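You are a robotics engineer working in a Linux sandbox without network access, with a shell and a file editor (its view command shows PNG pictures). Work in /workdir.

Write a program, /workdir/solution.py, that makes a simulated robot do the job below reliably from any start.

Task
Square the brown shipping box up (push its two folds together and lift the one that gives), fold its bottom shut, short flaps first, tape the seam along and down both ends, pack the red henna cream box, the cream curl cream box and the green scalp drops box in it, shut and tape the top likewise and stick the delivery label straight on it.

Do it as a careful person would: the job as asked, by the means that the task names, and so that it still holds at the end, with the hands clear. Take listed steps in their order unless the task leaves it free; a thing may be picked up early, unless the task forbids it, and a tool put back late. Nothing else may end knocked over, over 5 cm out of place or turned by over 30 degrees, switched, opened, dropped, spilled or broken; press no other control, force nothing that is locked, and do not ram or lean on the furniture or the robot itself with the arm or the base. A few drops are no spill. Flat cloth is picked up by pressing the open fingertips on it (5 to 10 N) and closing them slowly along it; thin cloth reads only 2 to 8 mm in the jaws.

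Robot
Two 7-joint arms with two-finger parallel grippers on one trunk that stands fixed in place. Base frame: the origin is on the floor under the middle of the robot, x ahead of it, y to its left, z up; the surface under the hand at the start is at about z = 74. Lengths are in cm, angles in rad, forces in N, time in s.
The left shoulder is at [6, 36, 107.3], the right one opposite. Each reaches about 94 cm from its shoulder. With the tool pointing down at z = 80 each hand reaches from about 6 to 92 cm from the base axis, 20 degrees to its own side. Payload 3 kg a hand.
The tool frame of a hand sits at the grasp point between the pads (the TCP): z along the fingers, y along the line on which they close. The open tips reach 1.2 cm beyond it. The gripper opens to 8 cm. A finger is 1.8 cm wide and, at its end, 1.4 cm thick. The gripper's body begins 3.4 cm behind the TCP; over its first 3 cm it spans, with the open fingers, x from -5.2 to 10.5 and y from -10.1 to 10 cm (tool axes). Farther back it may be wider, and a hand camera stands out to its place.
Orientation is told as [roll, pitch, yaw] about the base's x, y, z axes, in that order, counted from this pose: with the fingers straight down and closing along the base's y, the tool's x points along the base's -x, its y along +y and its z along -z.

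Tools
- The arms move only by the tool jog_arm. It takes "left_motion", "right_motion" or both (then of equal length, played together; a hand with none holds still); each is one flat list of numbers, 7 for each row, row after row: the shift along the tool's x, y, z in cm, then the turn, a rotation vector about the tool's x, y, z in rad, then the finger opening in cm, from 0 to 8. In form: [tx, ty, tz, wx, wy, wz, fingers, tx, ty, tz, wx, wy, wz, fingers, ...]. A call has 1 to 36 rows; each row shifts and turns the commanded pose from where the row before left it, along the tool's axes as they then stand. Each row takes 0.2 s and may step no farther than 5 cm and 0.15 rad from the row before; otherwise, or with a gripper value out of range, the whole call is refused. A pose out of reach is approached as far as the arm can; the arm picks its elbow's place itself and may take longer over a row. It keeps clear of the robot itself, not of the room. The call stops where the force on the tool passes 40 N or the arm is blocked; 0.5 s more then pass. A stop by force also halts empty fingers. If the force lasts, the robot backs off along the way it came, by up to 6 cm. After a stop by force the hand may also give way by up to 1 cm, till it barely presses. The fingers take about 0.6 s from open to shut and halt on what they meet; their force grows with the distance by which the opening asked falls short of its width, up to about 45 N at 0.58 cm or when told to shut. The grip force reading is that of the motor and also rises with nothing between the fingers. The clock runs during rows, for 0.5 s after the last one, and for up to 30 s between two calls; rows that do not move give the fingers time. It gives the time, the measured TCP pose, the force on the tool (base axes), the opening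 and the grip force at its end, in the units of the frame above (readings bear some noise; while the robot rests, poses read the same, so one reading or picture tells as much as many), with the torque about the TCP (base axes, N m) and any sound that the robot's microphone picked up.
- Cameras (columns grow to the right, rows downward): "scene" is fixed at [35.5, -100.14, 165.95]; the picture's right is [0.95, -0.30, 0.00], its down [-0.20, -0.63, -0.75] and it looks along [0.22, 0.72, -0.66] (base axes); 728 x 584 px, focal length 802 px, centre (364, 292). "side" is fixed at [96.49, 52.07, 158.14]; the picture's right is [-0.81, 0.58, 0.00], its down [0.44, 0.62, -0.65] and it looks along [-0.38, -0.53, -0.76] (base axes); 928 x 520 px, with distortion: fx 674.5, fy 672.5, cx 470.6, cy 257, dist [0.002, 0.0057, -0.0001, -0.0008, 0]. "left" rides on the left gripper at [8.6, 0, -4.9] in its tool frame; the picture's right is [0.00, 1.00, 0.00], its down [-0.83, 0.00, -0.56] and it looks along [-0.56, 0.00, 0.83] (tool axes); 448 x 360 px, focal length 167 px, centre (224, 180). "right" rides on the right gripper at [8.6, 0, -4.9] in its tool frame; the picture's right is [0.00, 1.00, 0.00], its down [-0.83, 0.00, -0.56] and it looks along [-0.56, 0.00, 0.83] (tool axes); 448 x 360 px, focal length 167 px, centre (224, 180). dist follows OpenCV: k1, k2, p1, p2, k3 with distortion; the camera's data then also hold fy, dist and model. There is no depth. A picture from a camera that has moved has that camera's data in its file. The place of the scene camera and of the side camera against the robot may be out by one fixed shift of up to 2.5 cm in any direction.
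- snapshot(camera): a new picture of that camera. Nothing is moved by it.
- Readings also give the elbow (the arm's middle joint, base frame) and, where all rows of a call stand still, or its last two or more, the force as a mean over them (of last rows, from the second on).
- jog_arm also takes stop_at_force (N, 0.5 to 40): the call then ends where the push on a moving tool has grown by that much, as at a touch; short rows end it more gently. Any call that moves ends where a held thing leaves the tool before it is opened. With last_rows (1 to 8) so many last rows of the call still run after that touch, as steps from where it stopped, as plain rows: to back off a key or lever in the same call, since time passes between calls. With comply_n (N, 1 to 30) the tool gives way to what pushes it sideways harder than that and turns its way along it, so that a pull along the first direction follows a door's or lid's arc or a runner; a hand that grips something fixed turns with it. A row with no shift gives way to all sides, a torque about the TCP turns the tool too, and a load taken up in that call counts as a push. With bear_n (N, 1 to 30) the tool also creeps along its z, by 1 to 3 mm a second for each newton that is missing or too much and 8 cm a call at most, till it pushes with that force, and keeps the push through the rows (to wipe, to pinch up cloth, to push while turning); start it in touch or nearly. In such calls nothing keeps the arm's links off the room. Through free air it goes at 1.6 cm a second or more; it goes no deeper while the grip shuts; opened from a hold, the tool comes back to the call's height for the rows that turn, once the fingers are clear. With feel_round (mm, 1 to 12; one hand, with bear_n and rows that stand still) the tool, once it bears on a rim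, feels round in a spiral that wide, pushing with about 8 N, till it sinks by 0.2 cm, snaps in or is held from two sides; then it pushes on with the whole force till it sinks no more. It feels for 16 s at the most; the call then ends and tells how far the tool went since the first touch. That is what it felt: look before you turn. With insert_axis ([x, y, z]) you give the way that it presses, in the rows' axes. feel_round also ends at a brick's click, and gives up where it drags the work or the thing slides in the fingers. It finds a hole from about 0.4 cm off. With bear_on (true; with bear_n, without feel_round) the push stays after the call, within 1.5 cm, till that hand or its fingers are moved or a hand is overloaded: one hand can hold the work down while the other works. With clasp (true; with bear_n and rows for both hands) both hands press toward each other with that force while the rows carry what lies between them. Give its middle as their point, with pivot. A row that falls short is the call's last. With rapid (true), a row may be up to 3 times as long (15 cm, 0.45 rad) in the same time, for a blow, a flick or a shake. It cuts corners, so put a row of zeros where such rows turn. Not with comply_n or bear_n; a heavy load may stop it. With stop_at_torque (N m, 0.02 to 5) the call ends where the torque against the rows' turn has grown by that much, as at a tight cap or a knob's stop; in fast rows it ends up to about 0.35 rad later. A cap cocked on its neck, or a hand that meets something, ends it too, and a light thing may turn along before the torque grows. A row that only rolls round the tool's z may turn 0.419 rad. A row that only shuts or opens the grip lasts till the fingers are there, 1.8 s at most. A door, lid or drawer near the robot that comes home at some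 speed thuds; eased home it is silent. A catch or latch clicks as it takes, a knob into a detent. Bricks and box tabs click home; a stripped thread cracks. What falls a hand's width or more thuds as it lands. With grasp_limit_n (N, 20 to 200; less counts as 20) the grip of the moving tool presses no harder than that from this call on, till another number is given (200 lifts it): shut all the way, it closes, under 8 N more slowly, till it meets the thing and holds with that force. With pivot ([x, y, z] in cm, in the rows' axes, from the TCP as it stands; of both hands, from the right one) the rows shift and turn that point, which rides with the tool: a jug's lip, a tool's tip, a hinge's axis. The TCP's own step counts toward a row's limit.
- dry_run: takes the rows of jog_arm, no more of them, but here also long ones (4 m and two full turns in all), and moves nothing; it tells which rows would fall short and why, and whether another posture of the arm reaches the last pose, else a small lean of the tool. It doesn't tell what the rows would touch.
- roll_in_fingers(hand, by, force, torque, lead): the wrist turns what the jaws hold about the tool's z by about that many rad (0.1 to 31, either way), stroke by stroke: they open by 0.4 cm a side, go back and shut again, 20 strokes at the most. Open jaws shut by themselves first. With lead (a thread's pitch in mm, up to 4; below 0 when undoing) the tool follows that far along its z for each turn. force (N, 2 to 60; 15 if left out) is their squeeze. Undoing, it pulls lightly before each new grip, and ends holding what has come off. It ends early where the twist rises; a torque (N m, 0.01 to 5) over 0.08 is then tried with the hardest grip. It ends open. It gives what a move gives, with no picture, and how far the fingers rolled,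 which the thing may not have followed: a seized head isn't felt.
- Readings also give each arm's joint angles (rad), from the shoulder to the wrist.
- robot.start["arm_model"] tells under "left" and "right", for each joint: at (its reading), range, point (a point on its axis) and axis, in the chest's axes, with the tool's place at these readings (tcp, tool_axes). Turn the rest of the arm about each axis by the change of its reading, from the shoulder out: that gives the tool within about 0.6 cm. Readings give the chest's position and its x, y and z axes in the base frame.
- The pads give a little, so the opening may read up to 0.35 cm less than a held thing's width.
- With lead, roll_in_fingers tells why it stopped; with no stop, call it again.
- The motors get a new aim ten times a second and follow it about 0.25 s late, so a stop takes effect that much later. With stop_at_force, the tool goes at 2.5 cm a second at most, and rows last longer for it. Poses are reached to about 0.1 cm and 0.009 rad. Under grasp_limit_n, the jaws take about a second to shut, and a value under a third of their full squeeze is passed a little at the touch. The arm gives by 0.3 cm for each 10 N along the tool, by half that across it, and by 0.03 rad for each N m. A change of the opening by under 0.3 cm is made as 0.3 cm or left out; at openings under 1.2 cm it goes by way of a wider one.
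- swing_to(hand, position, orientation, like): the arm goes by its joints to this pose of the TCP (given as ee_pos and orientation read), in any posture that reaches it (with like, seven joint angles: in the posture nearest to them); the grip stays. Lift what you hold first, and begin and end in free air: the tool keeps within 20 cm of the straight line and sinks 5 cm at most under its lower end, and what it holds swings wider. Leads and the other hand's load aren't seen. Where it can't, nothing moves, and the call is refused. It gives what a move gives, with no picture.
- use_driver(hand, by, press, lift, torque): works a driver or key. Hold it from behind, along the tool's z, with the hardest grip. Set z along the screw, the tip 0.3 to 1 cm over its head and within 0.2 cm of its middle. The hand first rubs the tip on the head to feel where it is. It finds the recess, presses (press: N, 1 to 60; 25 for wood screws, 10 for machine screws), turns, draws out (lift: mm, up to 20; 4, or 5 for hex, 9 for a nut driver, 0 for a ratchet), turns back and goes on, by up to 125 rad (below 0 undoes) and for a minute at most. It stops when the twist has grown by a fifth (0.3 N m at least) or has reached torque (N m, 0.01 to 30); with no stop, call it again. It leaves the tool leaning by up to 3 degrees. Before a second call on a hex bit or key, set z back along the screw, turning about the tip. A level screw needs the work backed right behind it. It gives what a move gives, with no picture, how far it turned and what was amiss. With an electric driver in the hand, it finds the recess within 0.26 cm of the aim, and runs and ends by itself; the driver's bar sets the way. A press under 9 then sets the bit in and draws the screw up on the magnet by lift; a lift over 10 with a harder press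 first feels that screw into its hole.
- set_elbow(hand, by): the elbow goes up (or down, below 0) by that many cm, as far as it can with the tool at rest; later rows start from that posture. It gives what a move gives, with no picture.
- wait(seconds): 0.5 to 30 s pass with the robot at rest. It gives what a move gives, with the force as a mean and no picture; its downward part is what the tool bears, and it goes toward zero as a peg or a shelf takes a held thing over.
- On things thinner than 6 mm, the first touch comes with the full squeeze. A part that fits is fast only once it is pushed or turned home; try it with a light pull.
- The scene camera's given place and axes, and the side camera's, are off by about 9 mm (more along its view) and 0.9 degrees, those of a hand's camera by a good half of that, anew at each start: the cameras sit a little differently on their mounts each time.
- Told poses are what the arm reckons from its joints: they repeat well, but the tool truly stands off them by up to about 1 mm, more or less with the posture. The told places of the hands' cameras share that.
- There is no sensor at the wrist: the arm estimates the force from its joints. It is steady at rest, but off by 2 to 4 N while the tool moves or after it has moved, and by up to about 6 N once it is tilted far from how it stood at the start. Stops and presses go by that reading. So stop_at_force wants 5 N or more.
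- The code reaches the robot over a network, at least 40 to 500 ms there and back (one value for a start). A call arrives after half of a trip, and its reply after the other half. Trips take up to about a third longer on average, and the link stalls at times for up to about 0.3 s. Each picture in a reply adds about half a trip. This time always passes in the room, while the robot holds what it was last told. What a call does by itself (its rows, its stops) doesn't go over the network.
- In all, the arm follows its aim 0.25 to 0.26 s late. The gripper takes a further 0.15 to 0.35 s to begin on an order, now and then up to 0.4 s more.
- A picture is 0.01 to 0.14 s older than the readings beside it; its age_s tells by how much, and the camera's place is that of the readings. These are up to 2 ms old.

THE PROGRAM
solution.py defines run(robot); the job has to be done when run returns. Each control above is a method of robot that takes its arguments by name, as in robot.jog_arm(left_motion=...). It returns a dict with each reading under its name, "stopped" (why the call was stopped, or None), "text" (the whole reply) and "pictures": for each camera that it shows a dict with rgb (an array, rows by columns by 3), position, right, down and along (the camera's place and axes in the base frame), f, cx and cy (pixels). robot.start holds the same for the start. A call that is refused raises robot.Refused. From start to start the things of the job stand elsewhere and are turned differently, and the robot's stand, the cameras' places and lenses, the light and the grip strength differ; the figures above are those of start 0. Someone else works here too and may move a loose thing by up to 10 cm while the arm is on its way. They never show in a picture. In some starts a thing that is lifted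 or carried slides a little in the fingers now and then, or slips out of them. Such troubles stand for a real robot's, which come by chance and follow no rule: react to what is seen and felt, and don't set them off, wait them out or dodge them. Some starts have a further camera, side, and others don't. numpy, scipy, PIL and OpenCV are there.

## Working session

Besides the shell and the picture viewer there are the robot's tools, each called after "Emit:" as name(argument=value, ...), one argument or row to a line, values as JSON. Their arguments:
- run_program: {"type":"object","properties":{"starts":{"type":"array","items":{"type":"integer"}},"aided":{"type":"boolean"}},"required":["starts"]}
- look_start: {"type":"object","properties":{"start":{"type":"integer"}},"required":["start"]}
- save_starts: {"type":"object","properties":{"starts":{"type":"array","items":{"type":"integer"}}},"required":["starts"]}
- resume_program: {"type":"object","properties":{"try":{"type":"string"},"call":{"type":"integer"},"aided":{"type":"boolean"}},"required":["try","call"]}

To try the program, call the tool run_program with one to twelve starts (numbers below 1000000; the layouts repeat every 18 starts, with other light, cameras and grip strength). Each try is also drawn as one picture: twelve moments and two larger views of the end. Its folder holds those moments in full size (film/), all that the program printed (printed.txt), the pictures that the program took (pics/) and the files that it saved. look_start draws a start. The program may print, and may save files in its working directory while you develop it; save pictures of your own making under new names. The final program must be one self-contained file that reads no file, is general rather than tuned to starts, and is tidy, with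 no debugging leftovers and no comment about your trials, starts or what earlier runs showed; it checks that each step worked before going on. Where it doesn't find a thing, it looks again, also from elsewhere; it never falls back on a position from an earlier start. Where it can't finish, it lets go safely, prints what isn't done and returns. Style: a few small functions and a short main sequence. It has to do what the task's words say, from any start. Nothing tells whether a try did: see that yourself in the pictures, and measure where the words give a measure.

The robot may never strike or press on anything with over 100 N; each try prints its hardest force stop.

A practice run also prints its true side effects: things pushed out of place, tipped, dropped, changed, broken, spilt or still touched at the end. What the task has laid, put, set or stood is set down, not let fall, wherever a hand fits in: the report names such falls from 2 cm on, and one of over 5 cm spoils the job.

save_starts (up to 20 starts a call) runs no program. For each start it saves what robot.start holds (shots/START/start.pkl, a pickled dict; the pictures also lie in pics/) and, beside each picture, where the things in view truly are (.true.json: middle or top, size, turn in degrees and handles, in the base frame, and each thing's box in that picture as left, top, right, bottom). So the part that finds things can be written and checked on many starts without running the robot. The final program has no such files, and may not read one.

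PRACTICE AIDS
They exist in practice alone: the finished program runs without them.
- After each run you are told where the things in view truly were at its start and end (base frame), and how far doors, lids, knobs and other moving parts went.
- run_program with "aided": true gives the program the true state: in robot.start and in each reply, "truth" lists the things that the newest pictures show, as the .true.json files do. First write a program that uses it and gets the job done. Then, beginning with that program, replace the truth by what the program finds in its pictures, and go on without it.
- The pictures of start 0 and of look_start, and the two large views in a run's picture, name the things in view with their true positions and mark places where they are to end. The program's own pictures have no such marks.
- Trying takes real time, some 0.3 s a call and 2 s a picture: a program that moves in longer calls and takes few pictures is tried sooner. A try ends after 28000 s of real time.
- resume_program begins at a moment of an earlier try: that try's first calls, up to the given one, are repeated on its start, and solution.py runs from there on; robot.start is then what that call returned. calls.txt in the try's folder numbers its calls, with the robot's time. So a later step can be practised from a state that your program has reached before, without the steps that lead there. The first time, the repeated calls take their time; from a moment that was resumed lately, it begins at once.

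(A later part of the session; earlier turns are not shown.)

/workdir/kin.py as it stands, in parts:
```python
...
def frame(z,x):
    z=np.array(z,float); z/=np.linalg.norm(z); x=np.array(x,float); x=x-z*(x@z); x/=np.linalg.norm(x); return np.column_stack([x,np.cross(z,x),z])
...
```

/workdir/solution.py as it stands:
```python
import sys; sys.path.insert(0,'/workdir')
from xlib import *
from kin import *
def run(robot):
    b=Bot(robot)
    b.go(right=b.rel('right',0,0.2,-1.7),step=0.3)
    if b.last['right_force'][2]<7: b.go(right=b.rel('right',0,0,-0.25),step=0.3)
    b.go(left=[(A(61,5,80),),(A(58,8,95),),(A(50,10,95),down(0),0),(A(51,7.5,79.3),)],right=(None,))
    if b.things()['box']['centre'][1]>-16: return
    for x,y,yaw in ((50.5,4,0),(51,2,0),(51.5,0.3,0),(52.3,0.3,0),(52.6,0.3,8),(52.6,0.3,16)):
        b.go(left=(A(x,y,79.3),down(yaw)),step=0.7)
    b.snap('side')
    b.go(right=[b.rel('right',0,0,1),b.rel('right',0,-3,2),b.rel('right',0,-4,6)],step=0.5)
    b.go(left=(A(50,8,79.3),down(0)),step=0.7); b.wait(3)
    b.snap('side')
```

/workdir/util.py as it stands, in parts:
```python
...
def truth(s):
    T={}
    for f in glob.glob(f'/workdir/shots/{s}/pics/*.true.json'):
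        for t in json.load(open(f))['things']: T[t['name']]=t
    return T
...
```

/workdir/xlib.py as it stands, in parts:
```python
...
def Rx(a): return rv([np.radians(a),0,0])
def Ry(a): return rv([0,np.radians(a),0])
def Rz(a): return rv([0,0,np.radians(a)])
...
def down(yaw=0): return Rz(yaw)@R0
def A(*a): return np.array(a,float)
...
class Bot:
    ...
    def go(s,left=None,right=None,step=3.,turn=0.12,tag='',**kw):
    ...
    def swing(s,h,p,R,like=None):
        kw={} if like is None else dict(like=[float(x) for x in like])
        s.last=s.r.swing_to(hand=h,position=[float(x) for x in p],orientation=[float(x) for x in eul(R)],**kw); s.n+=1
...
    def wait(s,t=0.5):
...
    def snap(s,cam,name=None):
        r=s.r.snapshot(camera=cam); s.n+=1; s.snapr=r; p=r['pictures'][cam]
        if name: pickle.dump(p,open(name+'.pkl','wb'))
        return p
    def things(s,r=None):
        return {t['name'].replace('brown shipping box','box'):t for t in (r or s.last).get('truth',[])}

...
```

```bash
cd /workdir; ls; cat xlib.py
```

```text
__pycache__
crop.py
e1.py
kin.py
mk.sh
pics
runs
shots
show.py
solution.py
st
start0
util.py
v
xlib.py
import numpy as np, cv2, time, pickle, os
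from PIL import Image
from scipy.spatial.transform import Rotation as Rot
R0=np.diag([-1.,1,-1])
def rv(v): return Rot.from_rotvec(v).as_matrix()
def Rx(a): return rv([np.radians(a),0,0])
def Ry(a): return rv([0,np.radians(a),0])
def Rz(a): return rv([0,0,np.radians(a)])
def ori(o): return Rot.from_euler('xyz',o).as_matrix()@R0
def eul(R): return Rot.from_matrix(R@R0).as_euler('xyz')
def down(yaw=0): return Rz(yaw)@R0
def A(*a): return np.array(a,float)
def fm(v,n=1): return ','.join(('%.*f'%(n,x)).replace('-0.0','0').replace('0.0','0') if abs(x)<0.05 else '%.*f'%(n,x) for x in v)
class Bot:
    def __init__(s,robot):
        s.r=robot; s.last=robot.start; s.n=0
        s.cmd={h:s.pose(h) for h in ('left','right')}
        s.gap={h:float(np.clip(s.last[h+'_finger_gap'],0,8)) for h in ('left','right')}
        for h in s.gap:
            if s.last[h+'_grip_force']>8: s.gap[h]=0.
        s.mem={}; s.verbose=True
        f=s.key()
        if os.path.exists(f) and s.last['t']>0: s.cmd,s.gap,s.mem,s.n=pickle.load(open(f,'rb')); print('resumed state at call',s.n)
        elif s.last['t']>0: print('NO STATE')
    def key(s):
        L=s.last; os.makedirs('/workdir/st',exist_ok=True)
        return '/workdir/st/%.1f_%s.pkl'%(L['t'],'_'.join('%.1f'%v for v in list(L['left_ee_pos'])+list(L['right_ee_pos'])))
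    def store(s): pickle.dump((s.cmd,s.gap,s.mem,s.n),open(s.key(),'wb'))
    def pose(s,h): return np.array(s.last[h+'_ee_pos']),ori(s.last[h+'_orientation'])
    def sync(s,h): s.cmd[h]=s.pose(h)
    def plan(s,h,wps,step,turn,ns=None):
        p,R=s.cmd[h]; g=s.gap[h]; out=[]
        for w in wps:
            q=p if w[0] is None else np.array(w[0],float); Q=R if len(w)<2 or w[1] is None else w[1]; g=g if len(w)<3 or w[2] is None else w[2]
            out.append((p,R,q,Q,g,max(1,int(np.ceil(max(np.linalg.norm(q-p)/step,Rot.from_matrix(R.T@Q).magnitude()/turn)-1e-6)))))
            p,R=q,Q
        return out
    def go(s,left=None,right=None,step=3.,turn=0.12,tag='',**kw):
        W={h:(w if isinstance(w,list) else [w]) for h,w in (('left',left),('right',right)) if w is not None}
        P={h:s.plan(h,w,step,turn) for h,w in W.items()}
        m=max(len(p) for p in P.values()); poses={h:[] for h in P}
        for i in range(m):
            n=max(p[i][5] for p in P.values() if i<len(p))
            for h,pl in P.items():
                if i<len(pl):
                    p,R,q,Q,g,_=pl[i]; w=Rot.from_matrix(R.T@Q).as_rotvec()
                    poses[h]+=[(p+(q-p)*k/n,R@rv(w*k/n),g) for k in range(1,n+1)]
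                else: poses[h]+=[poses[h][-1]]*n
        N=len(next(iter(poses.values())))
        for a in range(0,N,36):
            args={}
            for h in poses:
                p,R=s.cmd[h]; rows=[]
                for q,Q,g in poses[h][a:a+36]:
                    rows+=[*(R.T@(q-p)),*Rot.from_matrix(R.T@Q).as_rotvec(),g]; p,R=q,Q
                args[h+'_motion']=[float(x) for x in rows]; s.cmd[h]=(p,R); s.gap[h]=g
            s.last=s.r.jog_arm(**args,**kw); s.n+=1
            s.report(tag,poses)
            if s.last['stopped'] or 'bear_n' in kw or 'comply_n' in kw or 'out of reach' in s.last['text']:
                for h in poses: s.sync(h)
            s.store()
            if s.last['stopped'] and 'passed its limit' in s.last['stopped']: raise SystemExit('force stop')
            if s.last['stopped']: break
        return s.last
    def report(s,tag,hs):
        L=s.last; t=f"#{s.n} {tag}"
        for h in hs:
            p,R=s.pose(h); c,C=s.cmd[h]
            t+=f" |{h[0]} {fm(p)} e {fm(p-c)} a{np.degrees(Rot.from_matrix(C.T@R).magnitude()):.0f} F {fm(L[h+'_force'],0)} g{L[h+'_finger_gap']:.1f}"
        extra=[l for l in L['text'].split('\n') if not l.startswith(('t:','left_','right_','chest','left joints','right joints','stops so far'))]
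        if s.verbose or extra or L['stopped']: print(t, ' '.join(extra).replace('the force on the tool','F').split('; the commanded')[0][:200], s.brief())
    def swing(s,h,p,R,like=None):
        kw={} if like is None else dict(like=[float(x) for x in like])
        s.last=s.r.swing_to(hand=h,position=[float(x) for x in p],orientation=[float(x) for x in eul(R)],**kw); s.n+=1
        s.cmd[h]=(np.array(p,float),R); s.report('swing',[h]); print('   q',s.last[h+'_joint angles']); s.sync(h); s.store()
    def wait(s,t=0.5):
        s.last=s.r.wait(seconds=t); s.n+=1; s.report('wait',[]); s.store()
    def snap(s,cam,name=None):
        r=s.r.snapshot(camera=cam); s.n+=1; s.snapr=r; p=r['pictures'][cam]
        if name: pickle.dump(p,open(name+'.pkl','wb'))
        return p
    def things(s,r=None):
        return {t['name'].replace('brown shipping box','box'):t for t in (r or s.last).get('truth',[])}

    def state(s,r=None):
        T=s.things(r); o=[]
        for n,t in T.items():
            if 'now' in t: o.append(''.join(w[0] for w in n.split()[1:])+'=%.0f'%t['now'])
        if 'box' in T: t=T['box']; o.append(f"box{t['centre']} y{t['yaw']} t{t['tilt']}")
        elif 'box inside' in T: o.append(f"in{T['box inside']['top']}")
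        print('     ',' '.join(sorted(o)))
    def brief(s,r=None):
        T=s.things(r); o={}
        for n,t in T.items():
            if 'now' in t:
                k=''.join(w[0] for w in n.split()[1:])
                if k=='bw': o['W']=180-t['now']
                elif k[1]=='w': o['W']=t['now']
                elif abs(t['now'])>1.5: o[k[:2]]=t['now']
        t=' '.join('%s=%.0f'%kv for kv in sorted(o.items()))
        if 'box' in T: b=T['box']; t+=f" B {fm(b['centre'])} y{b['yaw']:.0f} t{b['tilt']}"
        return '|| '+t
    def rel(s,h,*d): return (s.cmd[h][0]+np.array(d,float),)
```

```bash
cd /workdir; cat kin.py util.py show.py crop.py mk.sh; ls runs; cat runs/012_start5/calls.txt | cut -c1-200
```

```text
from xlib import *
from util import load
M=load(0)['arm_model']
class Arm:
    def __init__(s,h):
        m=M[h]; s.h=h; s.q0=np.array(m['at']); s.rng=np.array(m['range']); s.P=np.array(m['point'])+A(0,0,107.3); s.W=np.array(m['axis']); s.W/=np.linalg.norm(s.W,axis=1)[:,None]
        s.p0=np.array(m['tcp'])+A(0,0,107.3); s.R0=Rot.from_matrix(np.array(m['tool_axes']).T).as_matrix()
    def fk(s,q):
        R=np.eye(3); t=np.zeros(3); P=[];W=[]
        for i in range(7):
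            P.append(R@s.P[i]+t); W.append(R@s.W[i])
            w=W[-1]; a=q[i]-s.q0[i]; K=np.array([[0,-w[2],w[1]],[w[2],0,-w[0]],[-w[1],w[0],0]]); Q=np.eye(3)+np.sin(a)*K+(1-np.cos(a))*K@K
            R=Q@R; t=Q@(t-P[-1])+P[-1]
        return R@s.p0+t,R@s.R0,np.array(P),np.array(W)
    def ik(s,p,R,q,it=80,pref=None):
        q=np.array(q,float)
        for k in range(it):
            x,X,P,W=s.fk(q); e=np.r_[(p-x)/50,Rot.from_matrix(R@X.T).as_rotvec()]
            J=np.vstack([np.cross(W,x-P).T/50,W.T]); Jp=J.T@np.linalg.inv(J@J.T+1e-3*np.eye(6))
            dq=Jp@e
            if pref is not None and k<it-10: dq+=(np.eye(7)-Jp@J)@(0.2*(pref-q))
            elif np.linalg.norm(e)<1e-4: break
            q=np.clip(q+dq*min(1,0.4/max(np.abs(dq).max(),1e-9)),s.rng[:,0],s.rng[:,1])
        x,X,P,W=s.fk(q); return q,np.linalg.norm(p-x)+50*Rot.from_matrix(R@X.T).magnitude()
    def margin(s,q): return np.minimum(q-s.rng[:,0],s.rng[:,1]-q).min()
    def solutions(s,p,R,n=30,seed=0):
        g=np.random.default_rng(seed); out=[]
        for i in range(n):
            q=np.array([0,0.3,0,2,0,0.9,-0.8])+g.uniform(-1,1,7)*A(1,.6,1,.6,2.5,1,2.5); q=np.clip(q,s.rng[:,0],s.rng[:,1])
            q,e=s.ik(p,R,q,60,pref=A(0,0.3,0,1.8,0,1.2,-0.8))
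            if e<0.1 and not any(np.abs(q-o).max()<0.5 for o in out): out.append(q)
        return sorted(out,key=lambda q:-s.margin(q))
ARM={h:Arm(h) for h in ('left','right')}
def frame(z,x):
    z=np.array(z,float); z/=np.linalg.norm(z); x=np.array(x,float); x=x-z*(x@z); x/=np.linalg.norm(x); return np.column_stack([x,np.cross(z,x),z])
def show(h,p,R,n=20):
    a=ARM[h]; S=a.solutions(np.array(p,float),R,n)
    print(h,fm(p),'z',fm(R[:,2]),'x',fm(R[:,0]))
    for q in S[:3]:
        P=a.fk(q)[2]; print('    q',fm(q,2),'m %.2f'%a.margin(q),'elbow',fm(P[3],0),'wrist',fm(P[5],0))
import pickle, json, glob, numpy as np, cv2
from PIL import Image
def load(s):
    return pickle.load(open(f'/workdir/shots/{s}/start.pkl','rb'))
def truth(s):
    T={}
    for f in glob.glob(f'/workdir/shots/{s}/pics/*.true.json'):
        for t in json.load(open(f))['things']: T[t['name']]=t
    return T
def save(name,img,scale=1):
    img=np.asarray(img)
    if scale!=1: img=cv2.resize(img,None,fx=scale,fy=scale,interpolation=cv2.INTER_CUBIC)
    Image.fromarray(img).save(f'/workdir/v/{name}.png')
def grid(imgs,cols,size=None):
    if size is None: size=(imgs[0].shape[1],imgs[0].shape[0])
    imgs=[cv2.resize(i,size,interpolation=cv2.INTER_AREA) if (i.shape[1],i.shape[0])!=size else i for i in imgs]
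    while len(imgs)%cols: imgs.append(np.zeros_like(imgs[0]))
    return np.vstack([np.hstack(imgs[i:i+cols]) for i in range(0,len(imgs),cols)])
def proj(p,P):
    d=np.asarray(P,float)-p['position']; z=d@p['along']
    return np.stack([p['cx']+p['f']*(d@p['right'])/z, p['cy']+p.get('fy',p['f'])*(d@p['down'])/z],-1), z
def ortho(p,z=74,xr=(15,115),yr=(-90,60),res=4):
    xs=np.arange(xr[1],xr[0],-1/res); ys=np.arange(yr[1],yr[0],-1/res)
    X,Y=np.meshgrid(xs,ys,indexing='ij')
    uv,d=proj(p,np.stack([X,Y,np.full_like(X,z)],-1)); uv[d<1]=-10
    return cv2.remap(p['rgb'],uv[...,0].astype('f4'),uv[...,1].astype('f4'),cv2.INTER_LINEAR)
import sys,glob,os
from util import *
def rundir(k=None):
    ds=sorted(glob.glob('/workdir/runs/*'),key=lambda d:int(os.path.basename(d).split('_')[0]))
    return ds[-1] if k in (None,'-') else [d for d in ds if int(os.path.basename(d).split('_')[0])==int(k)][0]
if __name__=='__main__':
    d=rundir(sys.argv[1]); pat=sys.argv[2]; cols=int(sys.argv[3]); w=int(sys.argv[4]) if len(sys.argv)>4 else 600
    fs=[f for p in pat.split(',') for f in sorted(glob.glob(f'{d}/{p}')) if f.endswith(('png','jpg'))]
    if len(sys.argv)>5: fs=eval('fs['+sys.argv[5]+']')
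    ims=[]
    for f in fs:
        i=np.array(Image.open(f).convert('RGB')); h=int(w*0.8); s=min(w/i.shape[1],h/i.shape[0])
        i=cv2.resize(i,None,fx=s,fy=s,interpolation=cv2.INTER_CUBIC if s>1 else cv2.INTER_AREA)
        i=(255*(i/255.)**0.8).astype('u1')
        o=np.zeros((h,w,3),'u1'); o[:min(h,i.shape[0]),:min(w,i.shape[1])]=i[:h,:w]
        cv2.putText(o,os.path.basename(f)[:-4],(4,16),0,0.5,(255,255,0),1); ims.append(o)
    save('a',grid(ims,cols)); print(d,len(ims))
import sys,glob,os
from util import *
from show import rundir
# crop.py RUN pattern cols width cx cy cz halfsize [slice] : crops fixed-camera pictures round a 3D point
d=rundir(sys.argv[1]); cols=int(sys.argv[3]); w=int(sys.argv[4]); c=np.array([float(x) for x in sys.argv[5:8]]); r=float(sys.argv[8])
fs=[f for p in sys.argv[2].split(',') for f in sorted(glob.glob(f'{d}/pics/*{p}.png')) if not os.path.basename(f).startswith('000')]
if len(sys.argv)>9: fs=eval('fs['+sys.argv[9]+']')
ims=[]
for f in fs:
    p={k:np.array(v) for k,v in json.load(open(f[:-3]+'json')).items()}; i=np.array(Image.open(f).convert('RGB'))
    uv,z=proj(p,c); h=r*p['f']/z; s=w/2/h
    o=cv2.warpAffine(i,np.array([[s,0,w/2-s*uv[0]],[0,s,w*.4-s*uv[1]]]),(w,int(w*.8)),flags=cv2.INTER_CUBIC)
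    o=(255*(o/255.)**0.7).astype('u1'); cv2.putText(o,os.path.basename(f)[:-4],(4,16),0,0.5,(255,255,0),1); ims.append(o)
save('a',grid(ims,cols)); print(d,len(ims))
#!/bin/bash
cd /workdir; (echo "import sys; sys.path.insert(0,'/workdir')"; echo "from xlib import *"; cat "$@") > solution.py
002_start0
003_start5
004_start5
005_start5
006_start5
007_start5
008_start5
009_start0
010_start0
011_start5
012_start5
1 4.7 s jog_arm
2 6.7 s jog_arm
3 11.3 s jog_arm
4 12.9 s jog_arm
5 14.7 s jog_arm
6 16.6 s jog_arm
7 18.4 s jog_arm
8 20.2 s jog_arm
9 21.8 s jog_arm
10 23.7 s jog_arm
11 30.3 s jog_arm
12 32.3 s jog_arm
13 33.7 s jog_arm
14 35.1 s jog_arm
15 36.3 s jog_arm
16 37.5 s jog_arm
17 38.7 s jog_arm
18 39.0 s snapshot
19 43.6 s jog_arm
20 46.8 s jog_arm
21 50.6 s wait
22 50.9 s snapshot
```

View /workdir/start0/pics/000_scene.png

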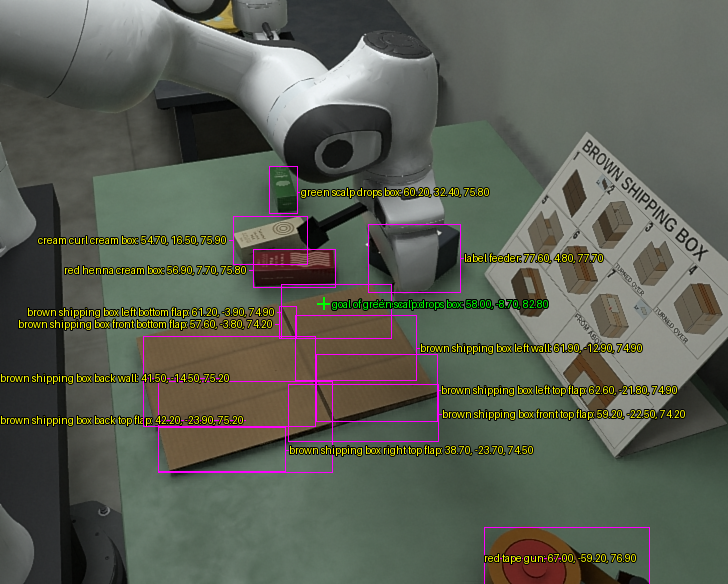

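```bash
cd /workdir; cat e1.py; python3 -c "
from util import *
T=truth(5)
for k,v in T.items(): print(k,{a:b for a,b in v.items() if a not in('name','box')})
"; python3 show.py 12 'pics/022*.png,pics/018*.png' 2 700; ls runs/012_start5/pics
```

```text
from kin import *
def run(robot):
    b=Bot(robot)
    b.go(right=b.rel('right',0,0.2,-1.7),step=0.3)
    if b.last['right_force'][2]<7: b.go(right=b.rel('right',0,0,-0.25),step=0.3)
    b.go(left=[(A(61,5,80),),(A(58,8,95),),(A(50,10,95),down(0),0),(A(51,7.5,79.3),)],right=(None,))
    if b.things()['box']['centre'][1]>-16: return
    for x,y,yaw in ((50.5,4,0),(51,2,0),(51.5,0.3,0),(52.3,0.3,0),(52.6,0.3,8),(52.6,0.3,16)):
        b.go(left=(A(x,y,79.3),down(yaw)),step=0.7)
    b.snap('side')
    b.go(right=[b.rel('right',0,0,1),b.rel('right',0,-3,2),b.rel('right',0,-4,6)],step=0.5)
    b.go(left=(A(50,8,79.3),down(0)),step=0.7); b.wait(3)
    b.snap('side')
brown shipping box {'centre': [61.1, -17.3, 74.2], 'size': [24.0, 10.1, 0.4], 'yaw': -90.0, 'tilt': 0, 'foot_top_z': [74.0, 74.3]}
red henna cream box {'centre': [50.0, 9.5, 75.8], 'size': [5.2, 14.0, 3.6], 'yaw': 6.0, 'tilt': 0, 'foot_top_z': [74.0, 77.6]}
brown shipping box inside {'top': [56.6, -17.3, 82.8], 'size': [22.8, 15.8], 'yaw': -90.0}
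cream curl cream box {'centre': [69.6, 15.2, 75.9], 'size': [4.6, 13.0, 3.8], 'yaw': 118.0, 'tilt': 0, 'foot_top_z': [74.0, 77.8]}
green scalp drops box {'centre': [64.3, 30.7, 75.8], 'size': [3.8, 11.0, 3.6], 'yaw': 115.0, 'tilt': 0, 'foot_top_z': [74.0, 77.6]}
delivery label {'centre': [85.9, 1.9, 81.5], 'size': [7.6, 11.4, 0.0], 'yaw': -88.0, 'tilt': 0, 'foot_top_z': [81.4, 81.6]}
brown shipping box left bottom flap {'centre': [52.0, -13.9, 74.9], 'handles': [[48.6, -16.6, 75.0]], 'moves': 'turns', 'axis': [0.01, -1.0, 0.03], 'pivot': [56.4, -13.8, 74.9], 'now': 0.0, 'shut_open': [90.0, 0.0]}
brown shipping box front bottom flap {'centre': [51.7, -17.4, 74.2], 'handles': [[48.2, -13.5, 74.2]], 'moves': 'turns', 'axis': [-0.01, 1.0, 0.0], 'pivot': [56.0, -17.3, 74.2], 'now': 0.0, 'shut_open': [90.0, 0.0]}
brown shipping box left wall {'centre': [61.0, -13.8, 74.9], 'moves': 'turns', 'axis': [-1.0, -0.01, 0.0], 'pivot': [61.1, -22.3, 75.0], 'now': 2.0, 'shut_open': [90.0, 0.0]}
brown shipping box back bottom flap {'centre': [51.8, -34.4, 75.2], 'handles': [[48.4, -38.3, 75.2]], 'moves': 'turns', 'axis': [0.01, -1.0, 0.0], 'pivot': [56.1, -34.3, 75.2], 'now': 0.0, 'shut_open': [90.0, 0.0]}
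brown shipping box left top flap {'centre': [70.0, -13.7, 74.9], 'handles': [[73.5, -13.7, 74.9]], 'moves': 'turns', 'axis': [-0.01, 1.0, -0.03], 'pivot': [65.7, -13.7, 74.9], 'now': 0.0, 'shut_open': [90.0, 0.0]}
brown shipping box back wall {'centre': [61.2, -34.3, 75.2], 'moves': 'turns', 'axis': [-1.0, -0.01, 0.0], 'pivot': [61.3, -46.3, 75.0], 'now': 178.0, 'shut_open': [90.0, 0.0]}
brown shipping box front top flap {'centre': [70.5, -17.2, 74.2], 'handles': [[73.9, -17.2, 74.2]], 'moves': 'turns', 'axis': [0.01, -1.0, 0.0], 'pivot': [66.1, -17.3, 74.2], 'now': 0.0, 'shut_open': [90.0, 0.0]}
brown shipping box right bottom flap {'centre': [52.2, -37.9, 74.5], 'handles': [[48.7, -35.2, 74.4]], 'moves': 'turns', 'axis': [-0.01, 1.0, -0.03], 'pivot': [56.6, -37.8, 74.5], 'now': -0.0, 'shut_open': [90.0, 0.0]}
brown shipping box right wall {'centre': [61.2, -37.8, 74.5], 'moves': 'turns', 'axis': [-1.0, -0.01, 0.0], 'pivot': [61.2, -29.3, 74.3], 'now': 2.0, 'shut_open': [90.0, 0.0]}
brown shipping box back top flap {'centre': [70.6, -34.2, 75.2], 'handles': [[74.1, -34.2, 75.2]], 'moves': 'turns', 'axis': [-0.01, 1.0, 0.0], 'pivot': [66.3, -34.2, 75.2], 'now': 0.0, 'shut_open': [90.0, 0.0]}
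026_side.json
026_side.png
032_side.json
032_side.pngTraceback (most recent call last):
  File "/workdir/show.py", line 17, in <module>
    save('a',grid(ims,cols)); print(d,len(ims))
             ~~~~^^^^^^^^^^
  File "/workdir/util.py", line 15, in grid
    if size is None: size=(imgs[0].shape[1],imgs[0].shape[0])
                           ~~~~^^^
IndexError: list index out of range
```

```bash
cd /workdir; python3 show.py 12 'pics/*side.png' 2 760
```

```text
/workdir/runs/012_start5 2
```

View /workdir/v/a.png

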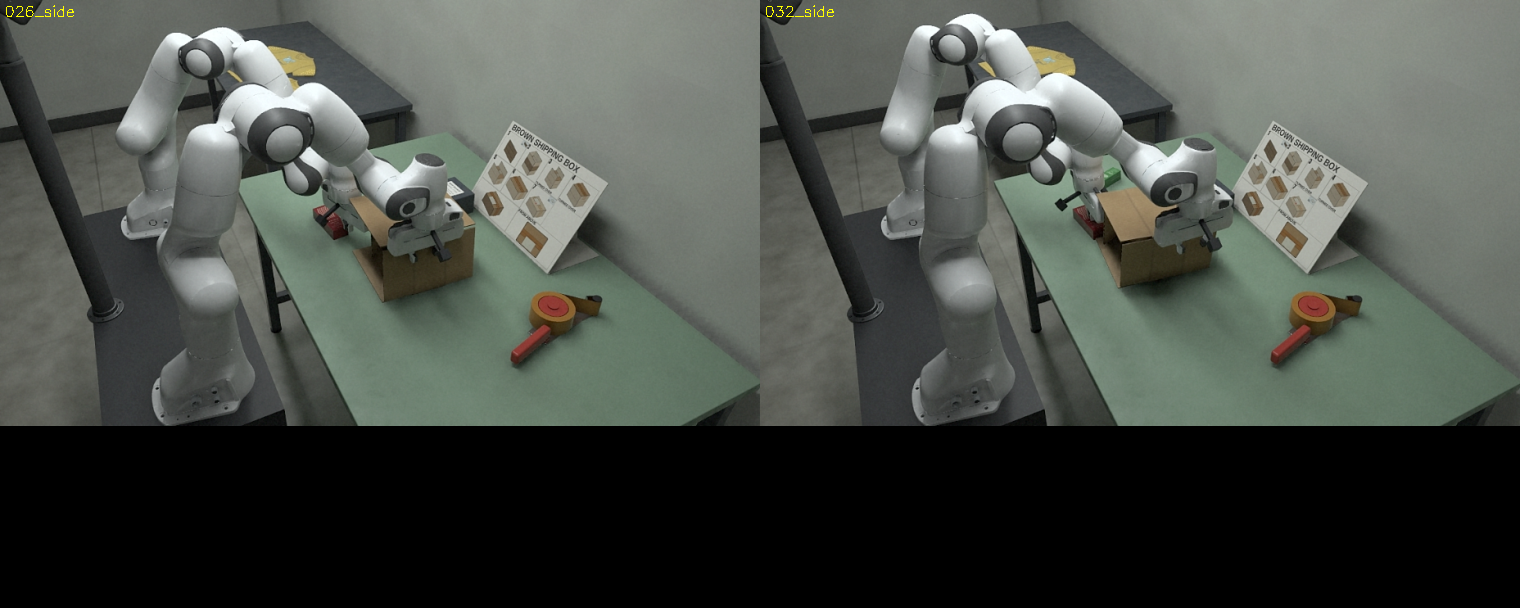

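```bash
cd /workdir; cat > e1.py <<'E'
from kin import *
def run(robot):
    b=Bot(robot)
    b.go(right=(A(55,-40,108),),left=[(A(50,12,80),),(A(48,14,102),None,5)])
    T=b.things(); f=T['box back bottom flap']; print(f); yaw=T['box']['yaw']+90
    c=A(*f['centre']); d=Rz(yaw)@A(1,0,0)
    R=Rz(yaw)@frame((1,0,0),(0,1,0))
    b.swing('left',A(40,-5,104),Rz(yaw)@Ry(20)@frame((1,0,0),(0,1,0)),like=[0.76,0.56,0.32,2.14,-2.21,1.43,1.10])
    b.go(left=[(c-d*9,R,5),(c-d*2.2,R,5)])
    b.go(left=(None,None,0)); b.wait(0.5)
    b.snap('side')
    p=c-d*2.2
    b.go(left=[(p+A(0,0,6),Rz(yaw/2)@Ry(15)@frame((1,0,0),(0,1,0))),(A(47,-11,106),Ry(45)@frame((1,0,0),(0,1,0)))])
    b.snap('side')
    b.go(left=[(A(47,-11,106),Ry(90)@frame((1,0,0),(0,1,0)))])
    b.snap('side')
    print(b.things()['box'])
    b.wait(0.5)
E
./mk.sh e1.py
```

```text
(no output)
```

Emit:
resume_program(
  try="012_start5",
  call=21,
  aided=true,
)

```text
start 5: the program ran to its end; ended at 71 s after 11 calls; force stops 0; side effects: order carton back bottom is still touched; picture: runs/013_start5/film.png
truly, at the start (base frame, cm): brown shipping box middle [61.1, -17.3, 74.2], turned -90.0 degrees; red henna cream box middle [50.0, 9.5, 75.8], turned 6.0 degrees; brown shipping box inside top [56.6, -17.3, 82.8], turned -90.0 degrees; cream curl cream box middle [69.6, 15.2, 75.9], turned 118.0 degrees; green scalp drops box middle [64.3, 30.7, 75.8], turned 115.0 degrees; delivery label middle [85.9, 1.9, 81.5], turned -88.0 degrees; brown shipping box left bottom flap middle [52.0, -13.9, 74.9], turned to 0.0 degrees (shut 90.0, open 0.0); brown shipping box front bottom flap middle [51.7, -17.4, 74.2], turned to 0.0 degrees (shut 90.0, open 0.0); brown shipping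 box left wall middle [61.0, -13.8, 74.9], turned to 2.0 degrees (shut 90.0, open 0.0); brown shipping box back bottom flap middle [51.8, -34.4, 75.2], turned to 0.0 degrees (shut 90.0, open 0.0); brown shipping box left top flap middle [70.0, -13.7, 74.9], turned to 0.0 degrees (shut 90.0, open 0.0); brown shipping box back wall middle [61.2, -34.3, 75.2], turned to 178.0 degrees (shut 90.0, open 0.0); brown shipping box front top flap middle [70.5, -17.2, 74.2], turned to 0.0 degrees (shut 90.0, open 0.0); brown shipping box right bottom flap middle [52.2, -37.9, 74.5], turned to -0.0 degrees (shut 90.0, open 0.0); brown shipping box right wall middle [61.2, -37.8, 74.5], turned to 2.0 degrees (shut 90.0, open 0.0); brown shipping box back top flap middle [70.6, -34.2, 75.2], turned to 0.0 degrees (shut 90.0, open 0.0)
truly, at the end (base frame, cm): brown shipping box middle [31.1, -7.1, 92.0], turned -90.0 degrees; red henna cream box middle [41.7, 13.4, 75.8], turned -53.0 degrees; brown shipping box inside top [39.0, -7.0, 97.7], turned -90.0 degrees; cream curl cream box middle [69.6, 15.2, 75.9], turned 118.0 degrees; green scalp drops box middle [64.3, 30.7, 75.8], turned 115.0 degrees; delivery label middle [85.9, 1.9, 81.5], turned -88.0 degrees; brown shipping box back bottom flap middle [47.0, -10.9, 103.8], turned to -8.4 degrees (shut 90.0, open 0.0); brown shipping box back wall middle [47.8, -11.0, 94.5], turned to 103.7 degrees (shut 90.0, open 0.0); brown shipping box right bottom flap middle [38.1, -21.1, 102.3], turned to 0.5 degrees (shut 90.0, open 0.0); brown shipping box left bottom flap middle [37.7, 1.1, 101.4], turned to 29.5 degrees (shut 90.0, open 0.0); brown shipping box right wall middle [39.5, -21.3, 93.4], turned to 76.3 degrees (shut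 90.0, open 0.0); brown shipping box front bottom flap middle [29.3, -7.0, 101.1], turned to -5.4 degrees (shut 90.0, open 0.0); brown shipping box left wall middle [39.5, 3.1, 93.1], turned to 76.3 degrees (shut 90.0, open 0.0); brown shipping box back top flap middle [49.2, -11.2, 85.2], turned to 0.0 degrees (shut 90.0, open 0.0); brown shipping box right top flap middle [40.8, -21.4, 84.5], turned to -0.0 degrees (shut 90.0, open 0.0); brown shipping box left top flap middle [40.8, 3.0, 84.2], turned to -0.0 degrees (shut 90.0, open 0.0)
truly, parts that move: brown shipping box left bottom flap turns from 90 (shut) to 0 (open) degrees: 0 at the start, 0 to 54.6 on the way, 29.5 at the end; brown shipping box front bottom flap turns from 90 (shut) to 0 (open) degrees: 0 at the start, -5.5 to 0 on the way, -5.4 at the end; brown shipping box left wall turns from 90 (shut) to 0 (open) degrees: 2 at the start, 2 to 96 on the way, 76.3 at the end; brown shipping box back bottom flap turns from 90 (shut) to 0 (open) degrees: 0 at the start, -8.4 to 1.4 on the way, -8.4 at the end; brown shipping box left top flap turns from 90 (shut) to 0 (open) degrees: 0 at the start, 0 to 0 on the way, -0 at the end; brown shipping box back wall turns from 90 (shut) to 0 (open) degrees: 178 at the start, 84 to 178 on the way, 103.7 at the end; brown shipping box front top flap turns from 90 (shut) to 0 (open) degrees: 0 at the start, 0 to 1.2 on the way, 1.2 at the end; brown shipping box right bottom flap turns from 90 (shut) to 0 (open) degrees: -0 at the start, -0 to 0.5 on the way, 0.5 at the end
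resumed state at call 21
#22  |l 48.1,14.0,102.0 e 0.1,0,0 a0 F -1,-2,1 g5.0 |r 55.0,-40.0,108.0 e 0,0,0 a0 F 1,2,-2 g5.0  || W=81 fb=-3 lb=30 B 61.1,-10.8,74.3 y-96 t1
{'name': 'brown shipping box back bottom flap', 'centre': [51.8, -12.4, 91.8], 'handles': [[47.9, -15.9, 91.9]], 'moves': 'turns', 'axis': [-0.11, -0.99, 0.0], 'pivot': [56.1, -12.9, 91.6], 'now': -1.3, 'shut_open': [90.0, 0.0]}
#23 swing |l 40.0,-5.0,104.0 e 0,0,0 a0 F 0,-2,2 g5.0  || W=81 fb=-3 lb=30 B 61.1,-10.8,74.3 y-96 t1
   q [1.082, -0.096, 0.003, 2.491, -1.759, 0.92, 0.777]
#24  |l 49.7,-12.2,91.9 e 0.1,-0.1,0.1 a0 F 0,-3,2 g5.0  || W=81 fb=-3 lb=30 B 61.1,-10.8,74.3 y-96 t1
#25  |l 49.7,-12.3,91.8 e 0,-0.1,0 a0 F -1,-2,1 g0.3  || W=80 fb=-3 lb=30 B 61.0,-10.8,74.5 y-96 t2
#26 wait  || W=80 fb=-3 lb=30 B 61.0,-10.8,74.5 y-96 t2
#28  |l 46.9,-11.1,106.0 e -0.1,-0.1,0 a1 F 0,-1,2 g0.3  || W=79 bb=-4 fb=-4 lb=30 B 44.3,-8.1,85.2 y-90 t41
#30  |l 47.0,-11.0,106.0 e 0,0,0 a0 F -1,0,1 g0.3  || W=76 bb=-8 fb=-6 lb=30 B 31.0,-7.1,92.0 y-90 t82
{'name': 'brown shipping box', 'centre': [31.0, -7.1, 92.0], 'size': [24.0, 10.1, 0.4], 'yaw': -90.0, 'tilt': 82, 'foot_top_z': [86.8, 97.2]}
#32 wait  || W=76 bb=-8 fb=-5 lb=30 B 31.1,-7.1,92.0 y-90 t81
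```

```bash
cd /workdir; cat > e1.py <<'E'
from kin import *
def run(robot):
    b=Bot(robot)
    b.go(left=[(A(56,-6,106),Rx(7)@down(0))],right=(A(50,-45,110),))
    T=b.things(); print(T['box'])
    b.go(left=[(A(56,-6,99.8),Rx(4)@down(0)),(A(56,-6,98.6),down(0))],step=1)
    b.snap('side')
    b.go(left=[(None,None,3),(None,None,3),(None,None,3),(A(56,-6,110),None,3)])
    b.wait(1)
    b.snap('side');b.snap('left')
    b.wait(.5)
E
./mk.sh e1.py
```

```text
(no output)
```

Emit:
resume_program(
  try="013_start5",
  call=32,
  aided=true,
)

```text
start 5: the program ran to its end; ended at 85 s after 8 calls; force stops 0; side effects: none; picture: runs/014_start5/film.png
truly, at the start (base frame, cm): brown shipping box middle [61.1, -17.3, 74.2], turned -90.0 degrees; red henna cream box middle [50.0, 9.5, 75.8], turned 6.0 degrees; brown shipping box inside top [56.6, -17.3, 82.8], turned -90.0 degrees; cream curl cream box middle [69.6, 15.2, 75.9], turned 118.0 degrees; green scalp drops box middle [64.3, 30.7, 75.8], turned 115.0 degrees; delivery label middle [85.9, 1.9, 81.5], turned -88.0 degrees; brown shipping box left bottom flap middle [52.0, -13.9, 74.9], turned to 0.0 degrees (shut 90.0, open 0.0); brown shipping box front bottom flap middle [51.7, -17.4, 74.2], turned to 0.0 degrees (shut 90.0, open 0.0); brown shipping box left wall middle [61.0, -13.8, 74.9], turned to 2.0 degrees (shut 90.0, open 0.0); brown shipping box back bottom flap middle [51.8, -34.4, 75.2], turned to 0.0 degrees (shut 90.0, open 0.0); brown shipping box left top flap middle [70.0, -13.7, 74.9], turned to 0.0 degrees (shut 90.0, open 0.0); brown shipping box back wall middle [61.2, -34.3, 75.2], turned to 178.0 degrees (shut 90.0, open 0.0); brown shipping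 box front top flap middle [70.5, -17.2, 74.2], turned to 0.0 degrees (shut 90.0, open 0.0); brown shipping box right bottom flap middle [52.2, -37.9, 74.5], turned to -0.0 degrees (shut 90.0, open 0.0); brown shipping box right wall middle [61.2, -37.8, 74.5], turned to 2.0 degrees (shut 90.0, open 0.0); brown shipping box back top flap middle [70.6, -34.2, 75.2], turned to 0.0 degrees (shut 90.0, open 0.0)
truly, at the end (base frame, cm): brown shipping box middle [51.8, -22.9, 87.6], turned 0.0 degrees; red henna cream box middle [41.7, 13.4, 75.8], turned -53.0 degrees; brown shipping box inside top [51.8, -14.2, 92.1], turned 0.0 degrees; cream curl cream box middle [69.6, 15.2, 75.9], turned 118.0 degrees; green scalp drops box middle [64.3, 30.7, 75.8], turned 115.0 degrees; delivery label middle [85.9, 1.9, 81.5], turned -88.0 degrees; brown shipping box back bottom flap middle [56.0, -5.7, 97.0], turned to -3.8 degrees (shut 90.0, open 0.0); brown shipping box right bottom flap middle [66.0, -14.5, 96.6], turned to 0.5 degrees (shut 90.0, open 0.0); brown shipping box left bottom flap middle [43.8, -14.9, 96.1], turned to 29.1 degrees (shut 90.0, open 0.0); brown shipping box front bottom flap middle [51.8, -23.3, 97.0], turned to -5.6 degrees (shut 90.0, open 0.0); brown shipping box back wall middle [56.0, -6.0, 87.6], turned to 104.1 degrees (shut 90.0, open 0.0); brown shipping box right wall middle [66.1, -14.5, 87.6], turned to 75.9 degrees (shut 90.0, open 0.0); brown shipping box left wall middle [41.7, -14.4, 87.6], turned to 75.9 degrees (shut 90.0, open 0.0); brown shipping box back top flap middle [56.0, -6.0, 78.3], turned to -0.7 degrees (shut 90.0, open 0.0); brown shipping box right top flap middle [66.1, -14.5, 78.7], turned to -0.0 degrees (shut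 90.0, open 0.0); brown shipping box left top flap middle [41.7, -14.4, 78.7], turned to -0.0 degrees (shut 90.0, open 0.0)
truly, parts that move: brown shipping box left bottom flap turns from 90 (shut) to 0 (open) degrees: 0 at the start, 0 to 29.8 on the way, 29.1 at the end; brown shipping box front bottom flap turns from 90 (shut) to 0 (open) degrees: 0 at the start, -5.6 to 0 on the way, -5.6 at the end; brown shipping box left wall turns from 90 (shut) to 0 (open) degrees: 2 at the start, 2 to 81.6 on the way, 75.9 at the end; brown shipping box back bottom flap turns from 90 (shut) to 0 (open) degrees: 0 at the start, -8.4 to 1.4 on the way, -3.8 at the end; brown shipping box left top flap turns from 90 (shut) to 0 (open) degrees: 0 at the start, 0 to 0 on the way, -0 at the end; brown shipping box back wall turns from 90 (shut) to 0 (open) degrees: 178 at the start, 98.4 to 178 on the way, 104.1 at the end; brown shipping box front top flap turns from 90 (shut) to 0 (open) degrees: 0 at the start, 0 to 0 on the way, 0 at the end; brown shipping box right bottom flap turns from 90 (shut) to 0 (open) degrees: -0 at the start, -0 to 0.5 on the way, 0.5 at the end
NO STATE
#1  |l 56.0,-6.0,106.0 e 0,0,0 a0 F -1,-1,0 g0.3 |r 50.1,-44.9,110.1 e 0.1,0.1,0.1 a0 F -1,1,0 g5.0  || W=76 bb=-8 fb=-5 lb=29 B 52.0,-20.0,90.0 y0 t74
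{'name': 'brown shipping box', 'centre': [52.0, -20.0, 90.0], 'size': [24.0, 10.1, 0.4], 'yaw': 0.0, 'tilt': 74, 'foot_top_z': [85.0, 95.0]}
#2  |l 56.0,-5.9,99.2 e 0,0.1,0.6 a0 F -2,0,10 g0.3  || W=76 fb=-6 lb=29 B 51.9,-22.8,87.6 y0 t90
#4  |l 56.0,-6.0,110.0 e 0,0,0 a0 F -0,-1,0 g3.0  || W=76 bb=-4 fb=-6 lb=29 B 51.8,-22.9,87.6 y0 t90
#5 wait  || W=76 bb=-4 fb=-6 lb=29 B 51.8,-22.9,87.6 y0 t90
#8 wait  || W=76 bb=-4 fb=-6 lb=29 B 51.8,-22.9,87.6 y0 t90
```

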